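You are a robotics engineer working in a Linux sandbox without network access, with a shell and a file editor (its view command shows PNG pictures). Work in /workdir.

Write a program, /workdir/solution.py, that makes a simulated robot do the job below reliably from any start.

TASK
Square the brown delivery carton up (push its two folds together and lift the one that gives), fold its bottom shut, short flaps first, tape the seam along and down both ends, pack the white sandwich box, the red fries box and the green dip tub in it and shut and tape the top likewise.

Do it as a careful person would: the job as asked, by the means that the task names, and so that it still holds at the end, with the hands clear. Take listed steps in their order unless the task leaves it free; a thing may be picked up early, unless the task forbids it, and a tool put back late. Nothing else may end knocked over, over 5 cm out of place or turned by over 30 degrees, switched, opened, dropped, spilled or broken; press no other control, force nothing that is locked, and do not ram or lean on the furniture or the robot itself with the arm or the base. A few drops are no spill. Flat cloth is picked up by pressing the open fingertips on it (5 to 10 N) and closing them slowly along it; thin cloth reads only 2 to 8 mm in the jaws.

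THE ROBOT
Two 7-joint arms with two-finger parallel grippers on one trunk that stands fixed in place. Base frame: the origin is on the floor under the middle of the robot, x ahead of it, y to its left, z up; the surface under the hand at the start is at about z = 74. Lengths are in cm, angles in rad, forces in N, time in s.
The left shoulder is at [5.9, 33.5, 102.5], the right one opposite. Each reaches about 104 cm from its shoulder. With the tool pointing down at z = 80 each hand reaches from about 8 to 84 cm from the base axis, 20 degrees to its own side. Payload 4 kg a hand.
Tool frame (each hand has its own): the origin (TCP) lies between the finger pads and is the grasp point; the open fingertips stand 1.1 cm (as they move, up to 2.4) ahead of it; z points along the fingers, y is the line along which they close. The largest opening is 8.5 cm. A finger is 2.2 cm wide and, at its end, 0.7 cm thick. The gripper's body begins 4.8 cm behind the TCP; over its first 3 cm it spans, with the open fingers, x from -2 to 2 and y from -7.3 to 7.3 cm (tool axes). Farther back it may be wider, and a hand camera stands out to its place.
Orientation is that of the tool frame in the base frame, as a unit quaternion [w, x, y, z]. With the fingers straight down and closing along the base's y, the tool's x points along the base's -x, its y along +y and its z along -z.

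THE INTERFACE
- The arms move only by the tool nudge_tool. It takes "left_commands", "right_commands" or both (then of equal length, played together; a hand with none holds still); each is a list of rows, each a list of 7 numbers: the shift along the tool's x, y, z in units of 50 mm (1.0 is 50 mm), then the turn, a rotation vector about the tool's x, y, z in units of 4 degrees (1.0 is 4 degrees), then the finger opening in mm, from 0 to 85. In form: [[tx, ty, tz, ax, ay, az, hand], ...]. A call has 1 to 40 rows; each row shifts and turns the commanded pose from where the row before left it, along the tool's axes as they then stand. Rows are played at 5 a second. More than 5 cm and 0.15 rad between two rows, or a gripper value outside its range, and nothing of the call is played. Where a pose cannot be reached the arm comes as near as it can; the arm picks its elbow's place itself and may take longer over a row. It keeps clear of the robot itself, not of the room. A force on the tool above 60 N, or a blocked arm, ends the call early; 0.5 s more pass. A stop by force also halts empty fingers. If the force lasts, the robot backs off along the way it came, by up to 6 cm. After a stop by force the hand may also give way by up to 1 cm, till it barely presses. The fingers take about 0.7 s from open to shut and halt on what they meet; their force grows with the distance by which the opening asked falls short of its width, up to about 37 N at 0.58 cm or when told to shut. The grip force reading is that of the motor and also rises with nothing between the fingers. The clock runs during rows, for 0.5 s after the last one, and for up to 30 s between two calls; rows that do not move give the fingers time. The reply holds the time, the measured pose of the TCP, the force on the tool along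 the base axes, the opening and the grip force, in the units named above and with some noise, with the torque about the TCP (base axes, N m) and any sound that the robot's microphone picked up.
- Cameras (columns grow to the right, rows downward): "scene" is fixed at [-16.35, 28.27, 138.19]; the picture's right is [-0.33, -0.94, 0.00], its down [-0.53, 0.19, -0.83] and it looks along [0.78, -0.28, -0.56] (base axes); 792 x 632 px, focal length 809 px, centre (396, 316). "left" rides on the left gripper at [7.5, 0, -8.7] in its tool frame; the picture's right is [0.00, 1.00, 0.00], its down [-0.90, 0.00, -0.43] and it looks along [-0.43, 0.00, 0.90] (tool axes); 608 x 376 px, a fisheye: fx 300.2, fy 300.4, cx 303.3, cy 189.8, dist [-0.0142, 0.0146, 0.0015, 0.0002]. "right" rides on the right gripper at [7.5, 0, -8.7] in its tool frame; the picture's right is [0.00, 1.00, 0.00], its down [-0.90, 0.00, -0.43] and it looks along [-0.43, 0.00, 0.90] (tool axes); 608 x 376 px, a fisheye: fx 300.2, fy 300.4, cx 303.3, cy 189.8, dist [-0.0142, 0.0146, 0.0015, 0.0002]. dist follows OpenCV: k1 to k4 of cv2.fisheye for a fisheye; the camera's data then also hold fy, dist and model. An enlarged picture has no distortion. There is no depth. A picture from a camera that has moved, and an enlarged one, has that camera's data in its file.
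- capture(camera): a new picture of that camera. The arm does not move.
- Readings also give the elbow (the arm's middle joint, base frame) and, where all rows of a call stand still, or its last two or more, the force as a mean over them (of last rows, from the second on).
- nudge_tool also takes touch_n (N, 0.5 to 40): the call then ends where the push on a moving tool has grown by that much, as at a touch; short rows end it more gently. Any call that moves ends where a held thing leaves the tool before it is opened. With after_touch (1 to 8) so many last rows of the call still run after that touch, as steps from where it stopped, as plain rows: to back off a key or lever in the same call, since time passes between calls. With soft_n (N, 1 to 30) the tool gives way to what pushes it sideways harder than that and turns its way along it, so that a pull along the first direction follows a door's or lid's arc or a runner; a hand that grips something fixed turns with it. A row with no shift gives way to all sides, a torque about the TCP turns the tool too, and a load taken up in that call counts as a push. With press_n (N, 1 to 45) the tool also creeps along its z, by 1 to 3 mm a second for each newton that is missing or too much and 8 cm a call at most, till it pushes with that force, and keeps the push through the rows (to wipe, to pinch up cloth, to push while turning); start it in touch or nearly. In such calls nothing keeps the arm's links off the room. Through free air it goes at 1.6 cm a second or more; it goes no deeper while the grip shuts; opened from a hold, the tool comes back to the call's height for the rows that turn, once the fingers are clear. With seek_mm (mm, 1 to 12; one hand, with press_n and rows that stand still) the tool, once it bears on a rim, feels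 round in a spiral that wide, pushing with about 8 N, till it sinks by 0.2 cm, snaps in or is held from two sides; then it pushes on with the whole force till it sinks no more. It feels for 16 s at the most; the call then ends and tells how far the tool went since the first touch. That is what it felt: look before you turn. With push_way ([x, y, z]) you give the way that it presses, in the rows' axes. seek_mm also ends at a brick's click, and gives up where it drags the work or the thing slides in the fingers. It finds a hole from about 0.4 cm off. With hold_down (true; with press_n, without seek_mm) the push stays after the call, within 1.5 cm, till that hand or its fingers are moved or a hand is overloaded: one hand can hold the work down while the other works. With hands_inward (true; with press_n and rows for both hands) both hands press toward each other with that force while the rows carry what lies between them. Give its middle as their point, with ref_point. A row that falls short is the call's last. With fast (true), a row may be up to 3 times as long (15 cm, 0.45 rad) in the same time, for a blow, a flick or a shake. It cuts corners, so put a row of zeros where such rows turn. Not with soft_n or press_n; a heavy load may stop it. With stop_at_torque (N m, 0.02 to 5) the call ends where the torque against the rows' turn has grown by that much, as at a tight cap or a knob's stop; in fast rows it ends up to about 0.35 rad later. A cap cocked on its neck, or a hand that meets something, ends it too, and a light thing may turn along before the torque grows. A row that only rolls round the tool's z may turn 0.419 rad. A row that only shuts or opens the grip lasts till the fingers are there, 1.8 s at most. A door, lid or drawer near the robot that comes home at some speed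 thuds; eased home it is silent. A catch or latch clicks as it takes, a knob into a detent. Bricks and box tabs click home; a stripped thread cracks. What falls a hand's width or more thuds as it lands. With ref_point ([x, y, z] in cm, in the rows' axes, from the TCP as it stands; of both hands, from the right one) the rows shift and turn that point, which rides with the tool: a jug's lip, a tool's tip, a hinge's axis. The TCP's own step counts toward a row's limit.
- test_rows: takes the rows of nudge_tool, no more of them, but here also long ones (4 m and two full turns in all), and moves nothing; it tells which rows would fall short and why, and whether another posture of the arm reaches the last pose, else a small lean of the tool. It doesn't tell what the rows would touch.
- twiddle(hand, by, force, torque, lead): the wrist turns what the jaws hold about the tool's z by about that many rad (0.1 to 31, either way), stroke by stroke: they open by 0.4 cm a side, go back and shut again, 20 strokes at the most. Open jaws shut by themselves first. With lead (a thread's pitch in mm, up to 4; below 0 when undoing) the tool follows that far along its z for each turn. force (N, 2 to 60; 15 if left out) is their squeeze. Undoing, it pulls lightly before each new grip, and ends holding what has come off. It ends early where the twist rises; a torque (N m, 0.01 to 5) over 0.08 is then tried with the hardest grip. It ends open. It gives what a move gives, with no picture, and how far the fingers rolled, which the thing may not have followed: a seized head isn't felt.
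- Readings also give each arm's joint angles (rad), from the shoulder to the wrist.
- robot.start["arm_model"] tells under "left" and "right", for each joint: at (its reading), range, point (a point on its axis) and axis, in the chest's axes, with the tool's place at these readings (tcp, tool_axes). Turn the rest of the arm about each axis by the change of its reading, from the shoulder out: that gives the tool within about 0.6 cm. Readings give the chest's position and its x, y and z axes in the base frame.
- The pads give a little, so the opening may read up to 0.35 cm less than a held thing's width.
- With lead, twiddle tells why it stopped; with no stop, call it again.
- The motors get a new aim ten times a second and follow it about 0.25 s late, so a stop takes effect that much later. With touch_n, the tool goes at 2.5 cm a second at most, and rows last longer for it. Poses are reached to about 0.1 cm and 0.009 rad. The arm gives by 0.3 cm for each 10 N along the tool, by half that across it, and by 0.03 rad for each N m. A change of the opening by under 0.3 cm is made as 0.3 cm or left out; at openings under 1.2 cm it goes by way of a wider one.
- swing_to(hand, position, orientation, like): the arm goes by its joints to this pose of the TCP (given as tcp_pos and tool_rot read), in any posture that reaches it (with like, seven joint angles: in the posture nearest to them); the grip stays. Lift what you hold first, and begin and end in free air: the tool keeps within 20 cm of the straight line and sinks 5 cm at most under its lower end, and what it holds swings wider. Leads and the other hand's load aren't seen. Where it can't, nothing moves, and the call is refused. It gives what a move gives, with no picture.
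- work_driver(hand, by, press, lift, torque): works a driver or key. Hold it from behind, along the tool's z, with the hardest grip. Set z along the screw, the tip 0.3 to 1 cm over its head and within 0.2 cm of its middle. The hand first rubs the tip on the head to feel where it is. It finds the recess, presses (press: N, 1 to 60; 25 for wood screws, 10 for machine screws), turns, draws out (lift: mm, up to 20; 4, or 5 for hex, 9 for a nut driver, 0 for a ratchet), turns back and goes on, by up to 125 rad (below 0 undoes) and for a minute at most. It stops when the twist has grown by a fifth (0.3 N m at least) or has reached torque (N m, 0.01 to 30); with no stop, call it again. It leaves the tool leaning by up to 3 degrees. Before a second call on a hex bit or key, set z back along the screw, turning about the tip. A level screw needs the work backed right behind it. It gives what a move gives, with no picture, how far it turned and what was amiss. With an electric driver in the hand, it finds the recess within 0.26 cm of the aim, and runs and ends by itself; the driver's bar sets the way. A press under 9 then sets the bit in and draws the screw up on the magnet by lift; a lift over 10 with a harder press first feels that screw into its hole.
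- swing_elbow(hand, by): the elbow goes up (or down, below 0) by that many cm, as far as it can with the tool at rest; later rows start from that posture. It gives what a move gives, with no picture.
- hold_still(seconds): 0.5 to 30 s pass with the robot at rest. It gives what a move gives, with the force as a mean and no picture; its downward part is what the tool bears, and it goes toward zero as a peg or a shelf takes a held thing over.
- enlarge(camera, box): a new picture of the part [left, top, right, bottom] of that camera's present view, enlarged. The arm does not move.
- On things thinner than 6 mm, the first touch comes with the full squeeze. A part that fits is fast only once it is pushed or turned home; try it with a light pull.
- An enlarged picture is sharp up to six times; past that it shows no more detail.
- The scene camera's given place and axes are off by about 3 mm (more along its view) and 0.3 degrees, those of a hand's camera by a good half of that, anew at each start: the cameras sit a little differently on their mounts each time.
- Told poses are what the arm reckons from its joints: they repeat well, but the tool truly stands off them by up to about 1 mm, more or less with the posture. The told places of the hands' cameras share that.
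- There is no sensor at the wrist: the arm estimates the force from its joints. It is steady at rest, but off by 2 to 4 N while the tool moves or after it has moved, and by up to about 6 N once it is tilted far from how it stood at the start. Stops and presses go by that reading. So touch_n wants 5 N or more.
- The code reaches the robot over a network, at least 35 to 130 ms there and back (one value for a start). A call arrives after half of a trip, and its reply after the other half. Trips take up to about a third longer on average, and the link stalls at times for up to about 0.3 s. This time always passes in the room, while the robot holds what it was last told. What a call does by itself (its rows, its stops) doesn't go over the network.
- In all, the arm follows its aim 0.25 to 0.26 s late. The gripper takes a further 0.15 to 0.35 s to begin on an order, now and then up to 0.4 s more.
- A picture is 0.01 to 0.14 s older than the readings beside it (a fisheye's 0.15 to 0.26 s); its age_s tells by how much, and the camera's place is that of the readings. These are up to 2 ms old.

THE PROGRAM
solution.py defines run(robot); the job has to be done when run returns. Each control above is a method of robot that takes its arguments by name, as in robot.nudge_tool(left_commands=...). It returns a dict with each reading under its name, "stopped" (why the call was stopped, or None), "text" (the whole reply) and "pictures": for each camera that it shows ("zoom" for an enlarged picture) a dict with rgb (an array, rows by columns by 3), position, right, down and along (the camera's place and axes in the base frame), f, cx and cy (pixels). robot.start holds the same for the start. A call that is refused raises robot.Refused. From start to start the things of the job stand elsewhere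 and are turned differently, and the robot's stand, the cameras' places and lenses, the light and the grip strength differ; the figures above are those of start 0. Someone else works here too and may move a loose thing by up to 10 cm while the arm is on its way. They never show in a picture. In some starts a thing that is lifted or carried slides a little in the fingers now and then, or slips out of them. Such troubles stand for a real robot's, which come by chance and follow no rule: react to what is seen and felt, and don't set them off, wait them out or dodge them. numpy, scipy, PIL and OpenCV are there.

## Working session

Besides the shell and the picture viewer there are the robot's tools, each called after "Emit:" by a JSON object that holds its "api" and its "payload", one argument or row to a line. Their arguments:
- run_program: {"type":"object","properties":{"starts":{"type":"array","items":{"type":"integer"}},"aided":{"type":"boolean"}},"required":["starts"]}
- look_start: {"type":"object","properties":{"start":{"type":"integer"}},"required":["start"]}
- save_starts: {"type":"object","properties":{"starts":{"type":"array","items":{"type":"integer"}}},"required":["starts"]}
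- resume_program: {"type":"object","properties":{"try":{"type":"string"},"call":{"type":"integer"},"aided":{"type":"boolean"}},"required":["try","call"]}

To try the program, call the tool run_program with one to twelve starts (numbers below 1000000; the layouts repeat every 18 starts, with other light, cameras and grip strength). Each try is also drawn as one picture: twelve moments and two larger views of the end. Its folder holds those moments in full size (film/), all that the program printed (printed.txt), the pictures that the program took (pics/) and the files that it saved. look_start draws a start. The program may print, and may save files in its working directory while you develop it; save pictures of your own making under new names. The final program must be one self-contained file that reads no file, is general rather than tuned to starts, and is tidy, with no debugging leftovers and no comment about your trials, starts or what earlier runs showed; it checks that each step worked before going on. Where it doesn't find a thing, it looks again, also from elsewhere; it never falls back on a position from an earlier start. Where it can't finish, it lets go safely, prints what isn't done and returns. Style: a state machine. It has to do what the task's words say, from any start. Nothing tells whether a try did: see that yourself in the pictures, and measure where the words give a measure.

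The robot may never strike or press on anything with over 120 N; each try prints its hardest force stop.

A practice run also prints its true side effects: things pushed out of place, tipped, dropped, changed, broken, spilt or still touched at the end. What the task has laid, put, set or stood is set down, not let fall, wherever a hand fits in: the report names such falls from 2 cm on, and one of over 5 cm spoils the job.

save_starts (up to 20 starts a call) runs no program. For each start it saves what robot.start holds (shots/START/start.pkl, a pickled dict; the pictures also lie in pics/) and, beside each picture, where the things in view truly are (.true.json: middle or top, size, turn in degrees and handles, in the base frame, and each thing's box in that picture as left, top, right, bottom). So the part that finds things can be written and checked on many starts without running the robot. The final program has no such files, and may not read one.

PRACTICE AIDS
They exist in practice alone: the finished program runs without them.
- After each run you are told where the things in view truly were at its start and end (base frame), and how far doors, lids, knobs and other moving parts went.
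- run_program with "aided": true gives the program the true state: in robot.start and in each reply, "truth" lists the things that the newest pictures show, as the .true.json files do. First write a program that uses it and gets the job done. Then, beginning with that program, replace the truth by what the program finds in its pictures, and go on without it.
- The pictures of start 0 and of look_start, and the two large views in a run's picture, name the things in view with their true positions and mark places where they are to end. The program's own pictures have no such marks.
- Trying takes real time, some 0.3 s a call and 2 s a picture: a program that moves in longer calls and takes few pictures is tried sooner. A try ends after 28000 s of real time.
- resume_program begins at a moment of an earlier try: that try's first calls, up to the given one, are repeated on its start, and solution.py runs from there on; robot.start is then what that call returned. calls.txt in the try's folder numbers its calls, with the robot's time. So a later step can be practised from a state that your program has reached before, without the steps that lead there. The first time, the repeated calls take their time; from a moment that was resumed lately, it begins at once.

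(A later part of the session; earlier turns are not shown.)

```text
truly, at the end (base frame, cm): brown delivery carton middle [58.5, -13.7, 87.6], turned -61.0 degrees; white sandwich box middle [60.5, 31.4, 77.3], turned -74.0 degrees; brown delivery carton inside top [66.1, -9.6, 92.1], turned -61.0 degrees; red fries box middle [51.3, 29.0, 77.2], turned -79.0 degrees; green dip tub middle [42.6, 26.7, 77.1], turned -76.0 degrees; brown delivery carton front bottom flap middle [60.9, -12.4, 96.0], turned to 39.6 degrees (shut 90.0, open 0.0); brown delivery carton back bottom flap middle [71.3, -6.7, 96.0], turned to 39.8 degrees (shut 90.0, open 0.0); brown delivery carton left bottom flap middle [62.3, -2.6, 92.6], turned to 86.4 degrees (shut 90.0, open 0.0); brown delivery carton right bottom flap middle [69.9, -16.5, 92.6], turned to 86.4 degrees (shut 90.0, open 0.0); brown delivery carton left wall middle [60.2, 1.1, 87.6], turned to 89.9 degrees (shut 90.0, open 0.0); brown delivery carton back wall middle [73.7, -5.4, 87.6], turned to 90.1 degrees (shut 90.0, open 0.0); brown delivery carton right wall middle [71.9, -20.2, 87.6], turned to 89.9 degrees (shut 90.0, open 0.0); brown delivery carton left top flap middle [60.2, 1.1, 78.7], turned to -0.0 degrees (shut 90.0, open 0.0); brown delivery carton front top flap middle [58.5, -13.7, 78.3], turned to 0.8 degrees (shut 90.0, open 0.0); brown delivery carton back top flap middle [73.7, -5.4, 78.3], turned to 0.6 degrees (shut 90.0, open 0.0); red tape gun middle [85.4, -30.8, 76.9], turned 93.0 degrees
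truly, parts that move: brown delivery carton left bottom flap turns from 90 (shut) to 0 (open) degrees: 0 at the start, 0 to 129.1 on the way, 86.4 at the end; brown delivery carton front bottom flap turns from 90 (shut) to 0 (open) degrees: 0 at the start, -0.1 to 74.2 on the way, 39.6 at the end; brown delivery carton left wall turns from 90 (shut) to 0 (open) degrees: 2 at the start, 2 to 135 on the way, 89.9 at the end; brown delivery carton back bottom flap turns from 90 (shut) to 0 (open) degrees: 0 at the start, 0 to 74.9 on the way, 39.8 at the end; brown delivery carton back wall turns from 90 (shut) to 0 (open) degrees: 178 at the start, 45 to 178 on the way, 90.1 at the end; brown delivery carton right bottom flap turns from 90 (shut) to 0 (open) degrees: -0 at the start, -0 to 128.3 on the way, 86.4 at the end; brown delivery carton left top flap turns from 90 (shut) to 0 (open) degrees: 0 at the start, 0 to 0 on the way, -0 at the end; brown delivery carton front top flap turns from 90 (shut) to 0 (open) degrees: 0 at the start, 0 to 0.9 on the way, 0.8 at the end
tape: the tape gun slipped out of the fingers
inspect: the tape does not cover the seam and both ends
tape: the tape gun slipped out of the fingers
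fetch_gun: the fingers do not get down beside the tape gun
fetch_gun: the fingers do not get down beside the tape gun
fetch_gun: the fingers do not get down beside the tape gun
fetch_gun: the fingers do not get down beside the tape gun
fetch_gun: the fingers do not get down beside the tape gun
Not done: taping its bottom, packing it, taping its top

start 255: the program ran to its end; ended at 701 s after 303 calls; force stops 0; side effects: order gun on the floor; picture: runs/041_start255/film.png
truly, at the start (base frame, cm): brown delivery carton middle [60.7, 1.3, 74.2], turned -44.0 degrees; white sandwich box middle [46.4, 18.7, 77.3], turned -130.0 degrees; brown delivery carton inside top [57.6, -1.9, 82.8], turned -44.0 degrees; red fries box middle [39.4, 25.1, 77.2], turned -135.0 degrees; green dip tub middle [32.7, 31.2, 77.1], turned -132.0 degrees; black order board middle [39.7, 24.7, 74.6], turned -132.0 degrees; brown delivery carton left bottom flap middle [51.9, -2.7, 74.9], turned to 0.0 degrees (shut 90.0, open 0.0); brown delivery carton front bottom flap middle [54.2, -5.4, 74.2], turned to 0.0 degrees (shut 90.0, open 0.0); brown delivery carton left wall middle [58.2, 3.8, 74.9], turned to 2.0 degrees (shut 90.0, open 0.0); brown delivery carton back bottom flap middle [66.3, -17.3, 75.2], turned to 0.0 degrees (shut 90.0, open 0.0); brown delivery carton left top flap middle [64.5, 10.2, 74.9], turned to 0.0 degrees (shut 90.0, open 0.0); brown delivery carton right bottom flap middle [69.1, -19.4, 74.5], turned to -0.0 degrees (shut 90.0, open 0.0); brown delivery carton back wall middle [72.9, -10.6, 75.2], turned to 178.0 degrees (shut 90.0, open 0.0); brown delivery carton front top flap middle [67.3, 8.0, 74.2], turned to 0.0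 degrees (shut 90.0, open 0.0); brown delivery carton right wall middle [75.4, -13.0, 74.5], turned to 2.0 degrees (shut 90.0, open 0.0)
truly, at the end (base frame, cm): brown delivery carton middle [54.6, -12.7, 87.6], turned -62.0 degrees; white sandwich box middle [46.4, 18.7, 77.3], turned -130.0 degrees; brown delivery carton inside top [62.3, -8.7, 92.1], turned -62.0 degrees; red fries box middle [39.4, 25.1, 77.2], turned -135.0 degrees; green dip tub middle [32.7, 31.2, 77.1], turned -132.0 degrees; brown delivery carton front bottom flap middle [57.0, -11.5, 96.1], turned to 38.5 degrees (shut 90.0, open 0.0); brown delivery carton back bottom flap middle [67.5, -5.9, 96.0], turned to 40.2 degrees (shut 90.0, open 0.0); brown delivery carton left bottom flap middle [58.6, -1.7, 92.6], turned to 86.3 degrees (shut 90.0, open 0.0); brown delivery carton right bottom flap middle [66.0, -15.6, 92.6], turned to 86.5 degrees (shut 90.0, open 0.0); brown delivery carton left wall middle [56.6, 2.1, 87.6], turned to 89.9 degrees (shut 90.0, open 0.0); brown delivery carton back wall middle [70.0, -4.6, 87.6], turned to 90.1 degrees (shut 90.0, open 0.0); brown delivery carton right wall middle [68.1, -19.4, 87.6], turned to 89.9 degrees (shut 90.0, open 0.0); brown delivery carton left top flap middle [56.6, 2.1, 78.7], turned to -0.0 degrees (shut 90.0, open 0.0); brown delivery carton front top flap middle [54.7, -12.7, 78.3], turned to 0.8 degrees (shut 90.0, open 0.0); brown delivery carton back top flap middle [69.9, -4.6, 78.3], turned to 0.7 degrees (shut 90.0, open 0.0); brown delivery carton right top flap middle [68.0, -19.3, 78.7], turned to 0.9 degrees (shut 90.0, open 0.0)
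truly, parts that move: brown delivery carton left bottom flap turns from 90 (shut) to 0 (open) degrees: 0 at the start, 0 to 126.6 on the way, 86.3 at the end; brown delivery carton front bottom flap turns from 90 (shut) to 0 (open) degrees: 0 at the start, -0.4 to 73.9 on the way, 38.5 at the end; brown delivery carton left wall turns from 90 (shut) to 0 (open) degrees: 2 at the start, 2 to 135 on the way, 89.9 at the end; brown delivery carton back bottom flap turns from 90 (shut) to 0 (open) degrees: 0 at the start, 0 to 74.4 on the way, 40.2 at the end; brown delivery carton left top flap turns from 90 (shut) to 0 (open) degrees: 0 at the start, 0 to 0 on the way, -0 at the end; brown delivery carton right bottom flap turns from 90 (shut) to 0 (open) degrees: -0 at the start, -0 to 129 on the way, 86.5 at the end; brown delivery carton back wall turns from 90 (shut) to 0 (open) degrees: 178 at the start, 45 to 178 on the way, 90.1 at the end; brown delivery carton front top flap turns from 90 (shut) to 0 (open) degrees: 0 at the start, 0 to 1 on the way, 0.8 at the end
tape: the tape gun slipped out of the fingers
inspect: the tape does not cover the seam and both ends
tape: the tape gun slipped out of the fingers
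tape: the tape gun slipped out of the fingers
locate_gun: the tape gun is not to be seen
locate_gun: the tape gun is not to be seen

start 256: the program ran to its end; ended at 693 s after 285 calls; force stops 0; side effects: none; picture: runs/041_start256/film.png
truly, at the start (base frame, cm): brown delivery carton middle [60.8, -13.4, 74.2], turned -45.0 degrees; white sandwich box middle [53.7, 12.1, 77.3], turned -58.0 degrees; brown delivery carton inside top [57.7, -16.6, 82.8], turned -45.0 degrees; red fries box middle [45.5, 7.3, 77.2], turned -63.0 degrees; green dip tub middle [37.7, 2.8, 77.1], turned -60.0 degrees; black order board middle [45.9, 7.6, 74.6], turned -60.0 degrees; brown delivery carton left top flap middle [64.7, -4.6, 74.9], turned to 0.0 degrees (shut 90.0, open 0.0); brown delivery carton left wall middle [58.3, -11.0, 74.9], turned to 2.0 degrees (shut 90.0, open 0.0); brown delivery carton left bottom flap middle [52.0, -17.3, 74.9], turned to 0.0 degrees (shut 90.0, open 0.0); brown delivery carton front bottom flap middle [54.2, -20.1, 74.2], turned to 0.0 degrees (shut 90.0, open 0.0); brown delivery carton front top flap middle [67.4, -6.8, 74.2], turned to 0.0 degrees (shut 90.0, open 0.0); brown delivery carton back bottom flap middle [66.2, -32.1, 75.2], turned to 0.0 degrees (shut 90.0, open 0.0); brown delivery carton right bottom flap middle [68.9, -34.3, 74.5], turned to -0.0 degrees (shut 90.0, open 0.0); brown delivery carton back wall middle [72.8, -25.5, 75.2], turned to 178.0 degrees (shut 90.0, open 0.0); brown delivery carton right wall middle [75.3, -28.0, 74.5], turned to 2.0 degrees (shut 90.0, open 0.0); carton leaflet middle [93.0, 6.7, 87.3], turned -45.0 degrees
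truly, at the end (base frame, cm): brown delivery carton middle [54.8, -22.4, 87.6], turned -66.0 degrees; white sandwich box middle [53.7, 12.1, 77.3], turned -58.0 degrees; brown delivery carton inside top [62.7, -18.9, 92.1], turned -66.0 degrees; red fries box middle [45.5, 7.3, 77.2], turned -63.0 degrees; green dip tub middle [37.7, 2.8, 77.1], turned -60.0 degrees; brown delivery carton left wall middle [57.7, -7.8, 87.6], turned to 89.8 degrees (shut 90.0, open 0.0); brown delivery carton right bottom flap middle [66.0, -26.0, 92.3], turned to 90.0 degrees (shut 90.0, open 0.0); brown delivery carton left bottom flap middle [59.5, -11.7, 92.3], turned to 90.0 degrees (shut 90.0, open 0.0); brown delivery carton right wall middle [67.8, -29.9, 87.6], turned to 89.8 degrees (shut 90.0, open 0.0); brown delivery carton front bottom flap middle [58.8, -20.7, 92.7], turned to 90.2 degrees (shut 90.0, open 0.0); brown delivery carton back bottom flap middle [66.7, -17.1, 92.7], turned to 90.3 degrees (shut 90.0, open 0.0); brown delivery carton left top flap middle [57.7, -7.8, 78.7], turned to -0.0 degrees (shut 90.0, open 0.0); black order board middle [45.9, 7.6, 74.6], turned -60.0 degrees; brown delivery carton right top flap middle [67.8, -29.9, 78.7], turned to 0.7 degrees (shut 90.0, open 0.0); brown delivery carton back wall middle [70.7, -15.3, 87.6], turned to 90.2 degrees (shut 90.0, open 0.0); brown delivery carton front top flap middle [54.8, -22.5, 78.3], turned to -0.2 degrees (shut 90.0, open 0.0)
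truly, parts that move: brown delivery carton left top flap turns from 90 (shut) to 0 (open) degrees: 0 at the start, 0 to 0 on the way, -0 at the end; brown delivery carton left wall turns from 90 (shut) to 0 (open) degrees: 2 at the start, 2 to 135 on the way, 89.8 at the end; brown delivery carton left bottom flap turns from 90 (shut) to 0 (open) degrees: 0 at the start, 0 to 128.7 on the way, 90 at the end; brown delivery carton front bottom flap turns from 90 (shut) to 0 (open) degrees: 0 at the start, 0 to 90.3 on the way, 90.2 at the end; brown delivery carton front top flap turns from 90 (shut) to 0 (open) degrees: 0 at the start, -0.3 to 1.2 on the way, -0.2 at the end; brown delivery carton back bottom flap turns from 90 (shut) to 0 (open) degrees: 0 at the start, 0 to 90.3 on the way, 90.3 at the end; brown delivery carton right bottom flap turns from 90 (shut) to 0 (open) degrees: -0 at the start, -0 to 127.2 on the way, 90 at the end; brown delivery carton back wall turns from 90 (shut) to 0 (open) degrees: 178 at the start, 45 to 178 on the way, 90.2 at the end
tape: the tape gun slipped out of the fingers
inspect: the tape does not cover the seam and both ends
tape: the tape gun slipped out of the fingers
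tape: the tape gun slipped out of the fingers

start 258: the program ran to its end; ended at 479 s after 197 calls; force stops 0; side effects: none; picture: runs/041_start258/film.png
truly, at the start (base frame, cm): brown delivery carton middle [63.8, -10.7, 74.2], turned -53.0 degrees; white sandwich box middle [59.2, 18.8, 77.3], turned -51.0 degrees; brown delivery carton inside top [60.3, -13.3, 82.8], turned -53.0 degrees; red fries box middle [51.7, 13.1, 77.2], turned -56.0 degrees; green dip tub middle [44.5, 7.6, 77.1], turned -53.0 degrees; brown delivery carton back bottom flap middle [66.4, -29.9, 75.2], turned to 0.0 degrees (shut 90.0, open 0.0); black order board middle [52.1, 13.4, 74.6], turned -53.0 degrees; brown delivery carton front bottom flap middle [56.3, -16.3, 74.2], turned to 0.0 degrees (shut 90.0, open 0.0); brown delivery carton left bottom flap middle [54.5, -13.2, 74.9], turned to 0.0 degrees (shut 90.0, open 0.0); brown delivery carton back wall middle [74.0, -24.3, 75.2], turned to 178.0 degrees (shut 90.0, open 0.0); brown delivery carton left wall middle [61.8, -7.9, 74.9], turned to 2.0 degrees (shut 90.0, open 0.0); brown delivery carton back top flap middle [81.5, -18.8, 75.2], turned to 0.0 degrees (shut 90.0, open 0.0); brown delivery carton front top flap middle [71.4, -5.1, 74.2], turned to 0.0 degrees (shut 90.0, open 0.0); brown delivery carton left top flap middle [69.0, -2.5, 74.9], turned to 0.0 degrees (shut 90.0, open 0.0); red tape gun middle [90.7, -35.2, 76.9], turned 47.0 degrees
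truly, at the end (base frame, cm): brown delivery carton middle [56.8, -18.1, 87.6], turned -64.0 degrees; white sandwich box middle [59.2, 18.8, 77.3], turned -51.0 degrees; brown delivery carton inside top [64.7, -14.3, 92.1], turned -64.0 degrees; red fries box middle [51.7, 13.1, 77.2], turned -56.0 degrees; green dip tub middle [44.5, 7.6, 77.1], turned -53.0 degrees; brown delivery carton front bottom flap middle [59.3, -16.8, 96.0], turned to 40.0 degrees (shut 90.0, open 0.0); brown delivery carton back bottom flap middle [70.0, -11.8, 96.0], turned to 40.3 degrees (shut 90.0, open 0.0); brown delivery carton left bottom flap middle [61.2, -7.2, 92.6], turned to 86.5 degrees (shut 90.0, open 0.0); brown delivery carton right bottom flap middle [68.1, -21.4, 92.6], turned to 86.6 degrees (shut 90.0, open 0.0); brown delivery carton left wall middle [59.4, -3.3, 87.6], turned to 89.8 degrees (shut 90.0, open 0.0); brown delivery carton back wall middle [72.5, -10.5, 87.6], turned to 90.2 degrees (shut 90.0, open 0.0); brown delivery carton right wall middle [70.0, -25.3, 87.6], turned to 89.8 degrees (shut 90.0, open 0.0); brown delivery carton left top flap middle [59.4, -3.3, 78.7], turned to -0.0 degrees (shut 90.0, open 0.0); brown delivery carton front top flap middle [56.9, -18.0, 78.3], turned to 0.6 degrees (shut 90.0, open 0.0); brown delivery carton back top flap middle [72.5, -10.5, 78.3], turned to 0.1 degrees (shut 90.0, open 0.0); brown delivery carton right top flap middle [69.9, -25.2, 78.7], turned to 0.8 degrees (shut 90.0, open 0.0)
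truly, parts that move: brown delivery carton back bottom flap turns from 90 (shut) to 0 (open) degrees: 0 at the start, 0 to 74.7 on the way, 40.3 at the end; brown delivery carton front bottom flap turns from 90 (shut) to 0 (open) degrees: 0 at the start, 0 to 74.6 on the way, 40 at the end; brown delivery carton left bottom flap turns from 90 (shut) to 0 (open) degrees: 0 at the start, 0 to 130.3 on the way, 86.5 at the end; brown delivery carton back wall turns from 90 (shut) to 0 (open) degrees: 178 at the start, 45 to 178 on the way, 90.2 at the end; brown delivery carton left wall turns from 90 (shut) to 0 (open) degrees: 2 at the start, 2 to 135 on the way, 89.8 at the end; brown delivery carton back top flap turns from 90 (shut) to 0 (open) degrees: 0 at the start, 0 to 1 on the way, 0.1 at the end; brown delivery carton front top flap turns from 90 (shut) to 0 (open) degrees: 0 at the start, 0 to 1.1 on the way, 0.6 at the end; brown delivery carton left top flap turns from 90 (shut) to 0 (open) degrees: 0 at the start, 0 to 0 on the way, -0 at the end
tape: the tape gun slipped out of the fingers
inspect: the tape does not cover the seam and both ends
tape: the tape gun slipped out of the fingers
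slide_gun: the tape gun lies where no hand gets at it
slide_gun: the tape gun lies where no hand gets at it
slide_gun: the tape gun lies where no hand gets at it
slide_gun: the tape gun lies where no hand gets at it
slide_gun: the tape gun lies where no hand gets at it
Not done: taping its bottom, packing it, taping its top

start 259: the program ran to its end; ended at 674 s after 290 calls; force stops 0; side effects: none; picture: runs/041_start259/film.png
truly, at the start (base frame, cm): brown delivery carton middle [60.8, -15.5, 74.2], turned -100.0 degrees; white sandwich box middle [87.9, 13.3, 77.3], turned -89.0 degrees; brown delivery carton inside top [56.4, -14.8, 82.8], turned -100.0 degrees; red fries box middle [78.4, 13.5, 77.2], turned -94.0 degrees; green dip tub middle [69.4, 13.7, 77.1], turned -91.0 degrees; brown delivery carton front bottom flap middle [51.5, -13.9, 74.2], turned to 0.0 degrees (shut 90.0, open 0.0); brown delivery carton left bottom flap middle [52.5, -10.5, 74.9], turned to 0.0 degrees (shut 90.0, open 0.0); brown delivery carton back bottom flap middle [48.6, -30.6, 75.2], turned to 0.0 degrees (shut 90.0, open 0.0); brown delivery carton right bottom flap middle [48.4, -34.2, 74.5], turned to -0.0 degrees (shut 90.0, open 0.0); brown delivery carton left wall middle [61.4, -12.1, 74.9], turned to 2.0 degrees (shut 90.0, open 0.0); brown delivery carton back wall middle [57.8, -32.3, 75.2], turned to 178.0 degrees (shut 90.0, open 0.0); black order board middle [78.9, 13.5, 74.6], turned -91.0 degrees; brown delivery carton right wall middle [57.2, -35.8, 74.5], turned to 2.0 degrees (shut 90.0, open 0.0); brown delivery carton left top flap middle [70.3, -13.6, 74.9], turned to 0.0 degrees (shut 90.0, open 0.0); brown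 delivery carton front top flap middle [70.0, -17.2, 74.2], turned to 0.0 degrees (shut 90.0, open 0.0); brown delivery carton back top flap middle [67.1, -33.9, 75.2], turned to 0.0 degrees (shut 90.0, open 0.0)
truly, at the end (base frame, cm): brown delivery carton middle [51.5, -17.0, 87.6], turned -68.0 degrees; white sandwich box middle [87.9, 13.3, 77.3], turned -89.0 degrees; brown delivery carton inside top [59.6, -13.7, 92.1], turned -68.0 degrees; red fries box middle [78.4, 13.5, 77.2], turned -94.0 degrees; green dip tub middle [69.4, 13.7, 77.1], turned -91.0 degrees; brown delivery carton left wall middle [55.1, -2.5, 87.6], turned to 89.6 degrees (shut 90.0, open 0.0); brown delivery carton left bottom flap middle [56.7, -6.5, 92.3], turned to 90.0 degrees (shut 90.0, open 0.0); brown delivery carton right bottom flap middle [62.6, -21.1, 92.3], turned to 90.0 degrees (shut 90.0, open 0.0); brown delivery carton right wall middle [64.2, -25.1, 87.6], turned to 89.6 degrees (shut 90.0, open 0.0); brown delivery carton front bottom flap middle [55.5, -15.3, 92.7], turned to 90.2 degrees (shut 90.0, open 0.0); brown delivery carton left top flap middle [55.1, -2.5, 78.7], turned to 0.0 degrees (shut 90.0, open 0.0); brown delivery carton back bottom flap middle [63.7, -12.2, 92.7], turned to 90.3 degrees (shut 90.0, open 0.0); brown delivery carton right top flap middle [64.1, -25.0, 78.7], turned to 0.8 degrees (shut 90.0, open 0.0); brown delivery carton back wall middle [67.7, -10.6, 87.6], turned to 90.4 degrees (shut 90.0, open 0.0); brown delivery carton front top flap middle [51.5, -17.0, 78.3], turned to 0.1 degrees (shut 90.0, open 0.0); black order board middle [78.9, 13.5, 74.6], turned -91.0 degrees
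truly, parts that move: brown delivery carton front bottom flap turns from 90 (shut) to 0 (open) degrees: 0 at the start, 0 to 90.3 on the way, 90.2 at the end; brown delivery carton left bottom flap turns from 90 (shut) to 0 (open) degrees: 0 at the start, 0 to 127.4 on the way, 90 at the end; brown delivery carton back bottom flap turns from 90 (shut) to 0 (open) degrees: 0 at the start, -0.2 to 90.3 on the way, 90.3 at the end; brown delivery carton right bottom flap turns from 90 (shut) to 0 (open) degrees: -0 at the start, -0 to 130.7 on the way, 90 at the end; brown delivery carton left wall turns from 90 (shut) to 0 (open) degrees: 2 at the start, 2 to 135 on the way, 89.6 at the end; brown delivery carton back wall turns from 90 (shut) to 0 (open) degrees: 178 at the start, 45 to 178 on the way, 90.4 at the end; brown delivery carton right wall turns from 90 (shut) to 0 (open) degrees: 2 at the start, 2 to 93.1 on the way, 89.6 at the end; brown delivery carton left top flap turns from 90 (shut) to 0 (open) degrees: 0 at the start, 0 to 0 on the way, 0 at the end
tape: the tape gun slipped out of the fingers
inspect: the tape does not cover the seam and both ends
tape: the tape gun slipped out of the fingers
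tape: the tape gun slipped out of the fingers

start 260: the program ran to its end; ended at 756 s after 300 calls; force stops 0; side effects: none; picture: runs/041_start260/film.png
truly, at the start (base frame, cm): brown delivery carton middle [60.6, -10.1, 74.2], turned -53.0 degrees; white sandwich box middle [52.6, 12.3, 77.3], turned -135.0 degrees; brown delivery carton inside top [57.0, -12.8, 82.8], turned -53.0 degrees; red fries box middle [46.1, 19.2, 77.2], turned -140.0 degrees; green dip tub middle [40.0, 25.8, 77.1], turned -137.0 degrees; black order board middle [46.5, 18.9, 74.6], turned -137.0 degrees; brown delivery carton left bottom flap middle [51.2, -12.7, 74.9], turned to 0.0 degrees (shut 90.0, open 0.0); brown delivery carton front bottom flap middle [53.0, -15.7, 74.2], turned to 0.0 degrees (shut 90.0, open 0.0); brown delivery carton back bottom flap middle [63.1, -29.4, 75.2], turned to 0.0 degrees (shut 90.0, open 0.0); brown delivery carton left wall middle [58.5, -7.3, 74.9], turned to 2.0 degrees (shut 90.0, open 0.0); brown delivery carton right bottom flap middle [65.6, -31.9, 74.5], turned to -0.0 degrees (shut 90.0, open 0.0); brown delivery carton back wall middle [70.7, -23.8, 75.2], turned to 178.0 degrees (shut 90.0, open 0.0); brown delivery carton left top flap middle [65.7, -1.9, 74.9], turned to 0.0 degrees (shut 90.0, open 0.0); brown delivery carton right wall middle [72.8, -26.6, 74.5], turned to 2.0 degrees (shut 90.0, open 0.0); brown delivery carton front top flap middle [68.1, -4.5, 74.2], turned to 0.0 degrees (shut 90.0, open 0.0); brown delivery carton back top flap middle [78.2, -18.2, 75.2], turned to 0.0 degrees (shut 90.0, open 0.0)
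truly, at the end (base frame, cm): brown delivery carton middle [54.2, -20.6, 87.6], turned -57.0 degrees; white sandwich box middle [52.6, 12.3, 77.3], turned -135.0 degrees; brown delivery carton inside top [61.4, -15.9, 92.1], turned -57.0 degrees; green dip tub middle [40.0, 25.8, 77.1], turned -137.0 degrees; brown delivery carton left wall middle [54.8, -5.6, 87.6], turned to 89.9 degrees (shut 90.0, open 0.0); brown delivery carton left bottom flap middle [57.2, -9.3, 92.3], turned to 90.0 degrees (shut 90.0, open 0.0); brown delivery carton right bottom flap middle [65.7, -22.5, 92.3], turned to 90.0 degrees (shut 90.0, open 0.0); brown delivery carton right wall middle [68.1, -26.1, 87.6], turned to 89.9 degrees (shut 90.0, open 0.0); brown delivery carton front bottom flap middle [57.8, -18.2, 92.7], turned to 90.1 degrees (shut 90.0, open 0.0); brown delivery carton left top flap middle [54.8, -5.6, 78.7], turned to 0.0 degrees (shut 90.0, open 0.0); brown delivery carton back bottom flap middle [65.1, -13.5, 92.7], turned to 90.3 degrees (shut 90.0, open 0.0); brown delivery carton right top flap middle [68.0, -26.0, 78.7], turned to 1.2 degrees (shut 90.0, open 0.0); brown delivery carton back wall middle [68.7, -11.1, 87.6], turned to 90.1 degrees (shut 90.0, open 0.0); black order board middle [46.5, 18.9, 74.6], turned -137.0 degrees; brown delivery carton front top flap middle [54.2, -20.6, 78.3], turned to -0.2 degrees (shut 90.0, open 0.0); brown delivery carton back top flap middle [68.7, -11.2, 78.3], turned to 1.2 degrees (shut 90.0, open 0.0)
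truly, parts that move: brown delivery carton left bottom flap turns from 90 (shut) to 0 (open) degrees: 0 at the start, 0 to 127.8 on the way, 90 at the end; brown delivery carton front bottom flap turns from 90 (shut) to 0 (open) degrees: 0 at the start, 0 to 90.3 on the way, 90.1 at the end; brown delivery carton back bottom flap turns from 90 (shut) to 0 (open) degrees: 0 at the start, -0.1 to 90.3 on the way, 90.3 at the end; brown delivery carton left wall turns from 90 (shut) to 0 (open) degrees: 2 at the start, 2 to 135 on the way, 89.9 at the end; brown delivery carton right bottom flap turns from 90 (shut) to 0 (open) degrees: -0 at the start, -0 to 128.5 on the way, 90 at the end; brown delivery carton back wall turns from 90 (shut) to 0 (open) degrees: 178 at the start, 45 to 178 on the way, 90.1 at the end; brown delivery carton left top flap turns from 90 (shut) to 0 (open) degrees: 0 at the start, 0 to 0 on the way, 0 at the end; brown delivery carton right wall turns from 90 (shut) to 0 (open) degrees: 2 at the start, 2 to 135 on the way, 89.9 at the end
tape: the tape gun slipped out of the fingers
inspect: the tape does not cover the seam and both ends
tape: the tape gun slipped out of the fingers
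tape: the tape gun slipped out of the fingers

start 261: the program ran to its end; ended at 701 s after 296 calls; force stops 0; side effects: none; picture: runs/041_start261/film.png
truly, at the start (base frame, cm): brown delivery carton middle [67.9, -21.5, 74.2], turned -101.0 degrees; white sandwich box middle [75.4, 18.4, 77.3], turned 15.0 degrees; brown delivery carton inside top [63.5, -20.7, 82.8], turned -101.0 degrees; red fries box middle [77.5, 9.2, 77.2], turned 10.0 degrees; green dip tub middle [79.6, 0.4, 77.1], turned 13.0 degrees; brown delivery carton back bottom flap middle [55.5, -36.4, 75.2], turned to 0.0 degrees (shut 90.0, open 0.0); brown delivery carton front bottom flap middle [58.7, -19.7, 74.2], turned to 0.0 degrees (shut 90.0, open 0.0); brown delivery carton right bottom flap middle [55.2, -39.9, 74.5], turned to -0.0 degrees (shut 90.0, open 0.0); brown delivery carton left bottom flap middle [59.8, -16.4, 74.9], turned to 0.0 degrees (shut 90.0, open 0.0); black order board middle [77.4, 9.7, 74.6], turned 13.0 degrees; brown delivery carton back wall middle [64.7, -38.2, 75.2], turned to 178.0 degrees (shut 90.0, open 0.0); brown delivery carton right wall middle [64.0, -41.7, 74.5], turned to 2.0 degrees (shut 90.0, open 0.0); brown delivery carton left wall middle [68.6, -18.1, 74.9], turned to 2.0 degrees (shut 90.0, open 0.0); brown delivery carton back top flap middle [73.9, -40.0, 75.2], turned to 0.0 degrees (shut 90.0, open 0.0); brown delivery carton front top flap middle [77.1, -23.3, 74.2], turned to 0.0 degrees (shut 90.0, open 0.0); brown delivery carton right top flap middle [72.8, -43.4, 74.5], turned to -0.0 degrees (shut 90.0, open 0.0)
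truly, at the end (base frame, cm): brown delivery carton middle [52.4, -19.0, 87.6], turned -71.0 degrees; white sandwich box middle [75.4, 18.4, 77.3], turned 15.0 degrees; brown delivery carton inside top [60.6, -16.2, 92.1], turned -71.0 degrees; red fries box middle [77.5, 9.2, 77.2], turned 10.0 degrees; green dip tub middle [79.6, 0.4, 77.1], turned 13.0 degrees; brown delivery carton left wall middle [56.7, -4.7, 87.6], turned to 89.6 degrees (shut 90.0, open 0.0); brown delivery carton right bottom flap middle [63.2, -23.7, 92.3], turned to 90.0 degrees (shut 90.0, open 0.0); brown delivery carton left bottom flap middle [58.0, -8.8, 92.3], turned to 90.0 degrees (shut 90.0, open 0.0); brown delivery carton right wall middle [64.6, -27.8, 87.6], turned to 89.6 degrees (shut 90.0, open 0.0); brown delivery carton front bottom flap middle [56.5, -17.6, 92.7], turned to 90.2 degrees (shut 90.0, open 0.0); brown delivery carton back bottom flap middle [64.8, -14.9, 92.7], turned to 90.3 degrees (shut 90.0, open 0.0); brown delivery carton left top flap middle [56.7, -4.7, 78.7], turned to 0.0 degrees (shut 90.0, open 0.0); brown delivery carton right top flap middle [64.5, -27.8, 78.7], turned to 0.6 degrees (shut 90.0, open 0.0); brown delivery carton back wall middle [68.8, -13.5, 87.6], turned to 90.4 degrees (shut 90.0, open 0.0); brown delivery carton front top flap middle [52.4, -19.1, 78.3], turned to -0.3 degrees (shut 90.0, open 0.0); black order board middle [77.4, 9.7, 74.6], turned 13.0 degrees
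truly, parts that move: brown delivery carton back bottom flap turns from 90 (shut) to 0 (open) degrees: 0 at the start, -0.1 to 90.3 on the way, 90.3 at the end; brown delivery carton front bottom flap turns from 90 (shut) to 0 (open) degrees: 0 at the start, -0.1 to 90.3 on the way, 90.2 at the end; brown delivery carton right bottom flap turns from 90 (shut) to 0 (open) degrees: -0 at the start, -0 to 129.1 on the way, 90 at the end; brown delivery carton left bottom flap turns from 90 (shut) to 0 (open) degrees: 0 at the start, 0 to 128.2 on the way, 90 at the end; brown delivery carton back wall turns from 90 (shut) to 0 (open) degrees: 178 at the start, 45 to 178 on the way, 90.4 at the end; brown delivery carton right wall turns from 90 (shut) to 0 (open) degrees: 2 at the start, 2 to 93.2 on the way, 89.6 at the end; brown delivery carton left wall turns from 90 (shut) to 0 (open) degrees: 2 at the start, 2 to 135 on the way, 89.6 at the end; brown delivery carton back top flap turns from 90 (shut) to 0 (open) degrees: 0 at the start, 0 to 1.8 on the way, 1.5 at the end
tape: the tape gun slipped out of the fingers
inspect: the tape does not cover the seam and both ends
tape: the tape gun slipped out of the fingers
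tape: the tape gun slipped out of the fingers

start 262: the program ran to its end; ended at 603 s after 240 calls; force stops 0; side effects: none; picture: runs/041_start262/film.png
truly, at the start (base frame, cm): brown delivery carton middle [61.5, -12.9, 74.2], turned -55.0 degrees; white sandwich box middle [58.1, 19.7, 77.3], turned -103.0 degrees; brown delivery carton inside top [57.8, -15.5, 82.8], turned -55.0 degrees; red fries box middle [48.9, 22.1, 77.2], turned -108.0 degrees; green dip tub middle [40.2, 24.4, 77.1], turned -105.0 degrees; brown delivery carton left bottom flap middle [52.1, -15.2, 74.9], turned to 0.0 degrees (shut 90.0, open 0.0); brown delivery carton front bottom flap middle [53.8, -18.3, 74.2], turned to 0.0 degrees (shut 90.0, open 0.0); brown delivery carton left wall middle [59.5, -10.1, 74.9], turned to 2.0 degrees (shut 90.0, open 0.0); brown delivery carton back bottom flap middle [63.5, -32.2, 75.2], turned to 0.0 degrees (shut 90.0, open 0.0); black order board middle [49.4, 22.0, 74.6], turned -105.0 degrees; brown delivery carton back wall middle [71.2, -26.9, 75.2], turned to 178.0 degrees (shut 90.0, open 0.0); brown delivery carton left top flap middle [66.8, -4.9, 74.9], turned to 0.0 degrees (shut 90.0, open 0.0); brown delivery carton front top flap middle [69.2, -7.6, 74.2], turned to 0.0 degrees (shut 90.0, open 0.0); brown delivery carton back top flap middle [78.9, -21.5, 75.2], turned to 0.0 degrees (shut 90.0, open 0.0)
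truly, at the end (base frame, cm): brown delivery carton middle [53.9, -20.4, 87.6], turned -61.0 degrees; white sandwich box middle [58.1, 19.7, 77.3], turned -103.0 degrees; brown delivery carton inside top [61.5, -16.2, 92.1], turned -61.0 degrees; red fries box middle [48.9, 22.1, 77.2], turned -108.0 degrees; green dip tub middle [40.2, 24.4, 77.1], turned -105.0 degrees; brown delivery carton front bottom flap middle [56.0, -19.3, 96.3], turned to 33.9 degrees (shut 90.0, open 0.0); brown delivery carton back bottom flap middle [66.7, -13.4, 96.0], turned to 39.8 degrees (shut 90.0, open 0.0); brown delivery carton left bottom flap middle [57.6, -9.4, 92.6], turned to 86.1 degrees (shut 90.0, open 0.0); brown delivery carton right bottom flap middle [65.3, -23.1, 92.6], turned to 86.7 degrees (shut 90.0, open 0.0); brown delivery carton left wall middle [55.5, -5.6, 87.6], turned to 89.7 degrees (shut 90.0, open 0.0); brown delivery carton back wall middle [69.1, -12.0, 87.6], turned to 90.3 degrees (shut 90.0, open 0.0); brown delivery carton right wall middle [67.4, -26.9, 87.6], turned to 89.7 degrees (shut 90.0, open 0.0); brown delivery carton left top flap middle [55.5, -5.6, 78.7], turned to 0.0 degrees (shut 90.0, open 0.0); brown delivery carton back top flap middle [69.1, -12.0, 78.3], turned to 0.3 degrees (shut 90.0, open 0.0); brown delivery carton front top flap middle [53.9, -20.4, 78.3], turned to 0.6 degrees (shut 90.0, open 0.0); brown delivery carton right top flap middle [67.4, -26.8, 78.7], turned to 1.5 degrees (shut 90.0, open 0.0)
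truly, parts that move: brown delivery carton left bottom flap turns from 90 (shut) to 0 (open) degrees: 0 at the start, 0 to 125.2 on the way, 86.1 at the end; brown delivery carton front bottom flap turns from 90 (shut) to 0 (open) degrees: 0 at the start, -0.7 to 74.6 on the way, 33.9 at the end; brown delivery carton left wall turns from 90 (shut) to 0 (open) degrees: 2 at the start, 2 to 135 on the way, 89.7 at the end; brown delivery carton back bottom flap turns from 90 (shut) to 0 (open) degrees: 0 at the start, -0.5 to 74.4 on the way, 39.8 at the end; brown delivery carton back wall turns from 90 (shut) to 0 (open) degrees: 178 at the start, 45 to 178 on the way, 90.3 at the end; brown delivery carton left top flap turns from 90 (shut) to 0 (open) degrees: 0 at the start, 0 to 0 on the way, 0 at the end; brown delivery carton front top flap turns from 90 (shut) to 0 (open) degrees: 0 at the start, 0 to 0.9 on the way, 0.6 at the end; brown delivery carton back top flap turns from 90 (shut) to 0 (open) degrees: 0 at the start, -0.4 to 0.9 on the way, 0.3 at the end
tape: the tape gun slipped out of the fingers
inspect: the tape does not cover the seam and both ends
tape: the tape gun slipped out of the fingers
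tape: the tape gun slipped out of the fingers
push_gun: the tape gun stands where no hand gets at it
push_gun: the tape gun stands where no hand gets at it
push_gun: the tape gun stands where no hand gets at it
push_gun: the tape gun stands where no hand gets at it
push_gun: the tape gun stands where no hand gets at it
Not done: taping its bottom, packing it, taping its top
```

```bash
cd /workdir && ls src && wc -l src/* && for s in 254 258 262 255; do echo "=== $s"; grep "DROP\|LIES\|!!\|>> " runs/041_start$s/log.txt | cut -c1-220 | tail -45; done
```

```text
10_geometry.py
20_arms.py
30_eyes.py
40_poses.py
50_job.py
   163 src/10_geometry.py
   323 src/20_arms.py
   366 src/30_eyes.py
   429 src/40_poses.py
   713 src/50_job.py
  1994 total
=== 254
>> square at call 3
>> check_square at call 23
>> turn at call 27
>> fold_short at call 44
>> fold_long at call 65
>> fold_long at call 84
>> fetch_gun at call 104
>> tape at call 116
DROP 6 hub(80.9 -34.6 85.1) local(28.6 1.4 11.1) edge 8
!! tape: the tape gun slipped out of the fingers
>> locate_gun at call 122
LIES (81.1 -31.6 82.7) tilt 90 local(26 3) edge 10 far 75 off 104  turn 0
>> lift_gun at call 126
>> return_gun at call 133
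>> inspect at call 142
!! inspect: the tape does not cover the seam and both ends
>> fetch_gun at call 155
>> tape at call 166
DROP 4 hub(85.1 -30.8 81.1) local(28.1 6.7 7.1) edge 14
!! tape: the tape gun slipped out of the fingers
>> locate_gun at call 172
LIES (92.6 -37.7 76.9) tilt 0 local(38 10) edge 14 far 87 off 95 stale turn None
>> slide_gun at call 176
>> locate_gun at call 182
LIES (85.6 -31.4 76.9) tilt 0 local(29 7) edge 14 far 80 off 92  turn 0
>> fetch_gun at call 186
!! fetch_gun: the fingers do not get down beside the tape gun
>> locate_gun at call 195
LIES (85.6 -31.3 76.9) tilt 0 local(29 7) edge 14 far 80 off 92 stale turn 0
>> fetch_gun at call 199
!! fetch_gun: the fingers do not get down beside the tape gun
>> locate_gun at call 208
LIES (85.6 -31.2 76.9) tilt 0 local(29 7) edge 14 far 80 off 92  turn 0
>> fetch_gun at call 212
!! fetch_gun: the fingers do not get down beside the tape gun
>> locate_gun at call 221
LIES (85.4 -30.9 76.9) tilt 0 local(28 7) edge 14 far 80 off 91  turn 0
>> fetch_gun at call 225
!! fetch_gun: the fingers do not get down beside the tape gun
>> locate_gun at call 234
LIES (85.4 -30.8 76.9) tilt 0 local(28 7) edge 14 far 80 off 91  turn 0
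>> fetch_gun at call 238
!! fetch_gun: the fingers do not get down beside the tape gun
!! Not done: taping its bottom, packing it, taping its top
=== 258
>> square at call 3
>> check_square at call 23
>> draw_in at call 27
>> check_square at call 30
>> turn at call 34
>> fold_short at call 49
>> fold_long at call 70
>> fold_long at call 89
>> fetch_gun at call 106
>> tape at call 117
DROP 6 hub(78.6 -39.8 85.3) local(28.8 1.6 11.3) edge 8
!! tape: the tape gun slipped out of the fingers
>> locate_gun at call 123
LIES (79.8 -36.5 82.7) tilt 90 local(26 4) edge 11 far 74 off 102 stale turn 0
>> lift_gun at call 127
>> return_gun at call 134
>> inspect at call 143
!! inspect: the tape does not cover the seam and both ends
>> fetch_gun at call 156
>> tape at call 167
DROP 4 hub(83.4 -34.7 81.1) local(27.0 7.8 7.1) edge 15
!! tape: the tape gun slipped out of the fingers
>> locate_gun at call 173
LIES (93.9 -41.0 76.9) tilt 0 local(37 15) edge 18 far 88 off 111 stale turn None
>> slide_gun at call 177
!! slide_gun: the tape gun lies where no hand gets at it
>> locate_gun at call 178
LIES (93.9 -41.0 76.9) tilt 0 local(37 15) edge 18 far 88 off 111 stale turn None
>> slide_gun at call 182
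!! slide_gun: the tape gun lies where no hand gets at it
>> locate_gun at call 182
LIES (93.9 -41.0 76.9) tilt 0 local(37 15) edge 18 far 88 off 111 stale turn None
>> slide_gun at call 186
!! slide_gun: the tape gun lies where no hand gets at it
>> locate_gun at call 187
LIES (93.9 -41.0 76.9) tilt 0 local(37 15) edge 18 far 88 off 111 stale turn None
>> slide_gun at call 191
!! slide_gun: the tape gun lies where no hand gets at it
>> locate_gun at call 192
LIES (93.9 -41.0 76.9) tilt 0 local(37 15) edge 18 far 88 off 111 stale turn None
>> slide_gun at call 196
!! slide_gun: the tape gun lies where no hand gets at it
!! Not done: taping its bottom, packing it, taping its top
=== 262
>> inspect at call 136
!! inspect: the tape does not cover the seam and both ends
>> fetch_gun at call 149
>> tape at call 160
DROP 4 hub(82.4 -37.3 81.1) local(28.7 8.0 7.1) edge 18
!! tape: the tape gun slipped out of the fingers
>> locate_gun at call 166
LIES (93.5 -42.5 76.9) tilt 0 local(39 15) edge 22 far 88 off 108 stale turn None
>> slide_gun at call 170
>> locate_gun at call 175
LIES (87.3 -48.4 76.9) tilt 0 local(41 7) edge 13 far 83 off 124  turn -37.5
>> push_gun at call 179
>> locate_gun at call 184
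LIES (88.6 -50.0 76.9) tilt 0 local(43 7) edge 13 far 84 off 93  turn None
>> slide_gun at call 188
>> locate_gun at call 193
LIES (84.8 -46.7 76.9) tilt 0 local(38 5) edge 13 far 80 off 93  turn -45.0
>> push_gun at call 197
>> locate_gun at call 203
LIES (80.9 -45.5 76.9) tilt 0 local(35 3) edge 11 far 76 off 40  turn 0
>> fetch_gun at call 207
>> tape at call 215
DROP 8 hub(76.4 -42.8 97.6) local(30.7 0.0 23.6) edge 9
!! tape: the tape gun slipped out of the fingers
>> locate_gun at call 219
LIES (76.3 -42.4 101.5) tilt 90 local(30 0) edge 10 far 71 off 128 stale turn None
>> push_gun at call 223
!! push_gun: the tape gun stands where no hand gets at it
>> locate_gun at call 224
LIES (76.3 -42.4 101.5) tilt 90 local(30 0) edge 10 far 71 off 128 stale turn None
>> push_gun at call 228
!! push_gun: the tape gun stands where no hand gets at it
>> locate_gun at call 228
LIES (76.3 -42.4 101.5) tilt 90 local(30 0) edge 10 far 71 off 128 stale turn None
>> push_gun at call 232
!! push_gun: the tape gun stands where no hand gets at it
>> locate_gun at call 232
LIES (76.3 -42.4 101.5) tilt 90 local(30 0) edge 10 far 71 off 128 stale turn None
>> push_gun at call 236
!! push_gun: the tape gun stands where no hand gets at it
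>> locate_gun at call 236
LIES (76.3 -42.4 101.5) tilt 90 local(30 0) edge 10 far 71 off 128 stale turn None
>> push_gun at call 240
!! push_gun: the tape gun stands where no hand gets at it
!! Not done: taping its bottom, packing it, taping its top
=== 255
>> square at call 29
>> check_square at call 46
>> draw_in at call 50
>> check_square at call 53
>> turn at call 57
>> fold_short at call 74
>> fold_long at call 95
>> fold_long at call 114
>> fetch_gun at call 131
>> tape at call 142
DROP 7 hub(78.3 -40.6 88.0) local(29.5 0.7 14.0) edge 7
!! tape: the tape gun slipped out of the fingers
>> locate_gun at call 148
LIES (78.2 -32.0 82.7) tilt 90 local(22 4) edge 13 far 72 off 108 stale turn 0
>> lift_gun at call 152
>> return_gun at call 159
>> inspect at call 168
!! inspect: the tape does not cover the seam and both ends
>> fetch_gun at call 181
>> tape at call 192
DROP 4 hub(79.4 -34.2 81.1) local(29.2 2.1 7.1) edge 12
!! tape: the tape gun slipped out of the fingers
>> locate_gun at call 198
LIES (91.7 -40.0 76.9) tilt 0 local(40 10) edge 17 far 86 off 106 stale turn None
>> slide_gun at call 202
>> locate_gun at call 207
LIES (87.3 -41.6 76.9) tilt 0 local(40 5) edge 13 far 82 off 116  turn -37.5
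>> push_gun at call 211
>> locate_gun at call 216
LIES (88.5 -43.2 76.9) tilt 0 local(41 6) edge 12 far 83 off 86  turn None
>> slide_gun at call 220
>> locate_gun at call 225
LIES (88.3 -41.0 76.9) tilt 0 local(39 6) edge 14 far 83 off 84  turn 0
>> fetch_gun at call 229
>> tape at call 237
DROP 9 hub(77.8 -35.5 94.1) local(29.5 0.1 20.1) edge 10
!! tape: the tape gun slipped out of the fingers
>> locate_gun at call 243
LIES (78.5 -36.8 98.2) tilt 90 local(31 0) edge 10 far 73 off 123 stale turn 0
!! locate_gun: the tape gun is not to be seen
>> locate_gun at call 263
LIES (78.5 -36.8 98.2) tilt 90 local(31 0) edge 10 far 73 off 123 stale turn 0
!! locate_gun: the tape gun is not to be seen
>> locate_gun at call 283
LIES (78.5 -36.8 98.2) tilt 90 local(31 0) edge 10 far 73 off 123 stale turn 0
```

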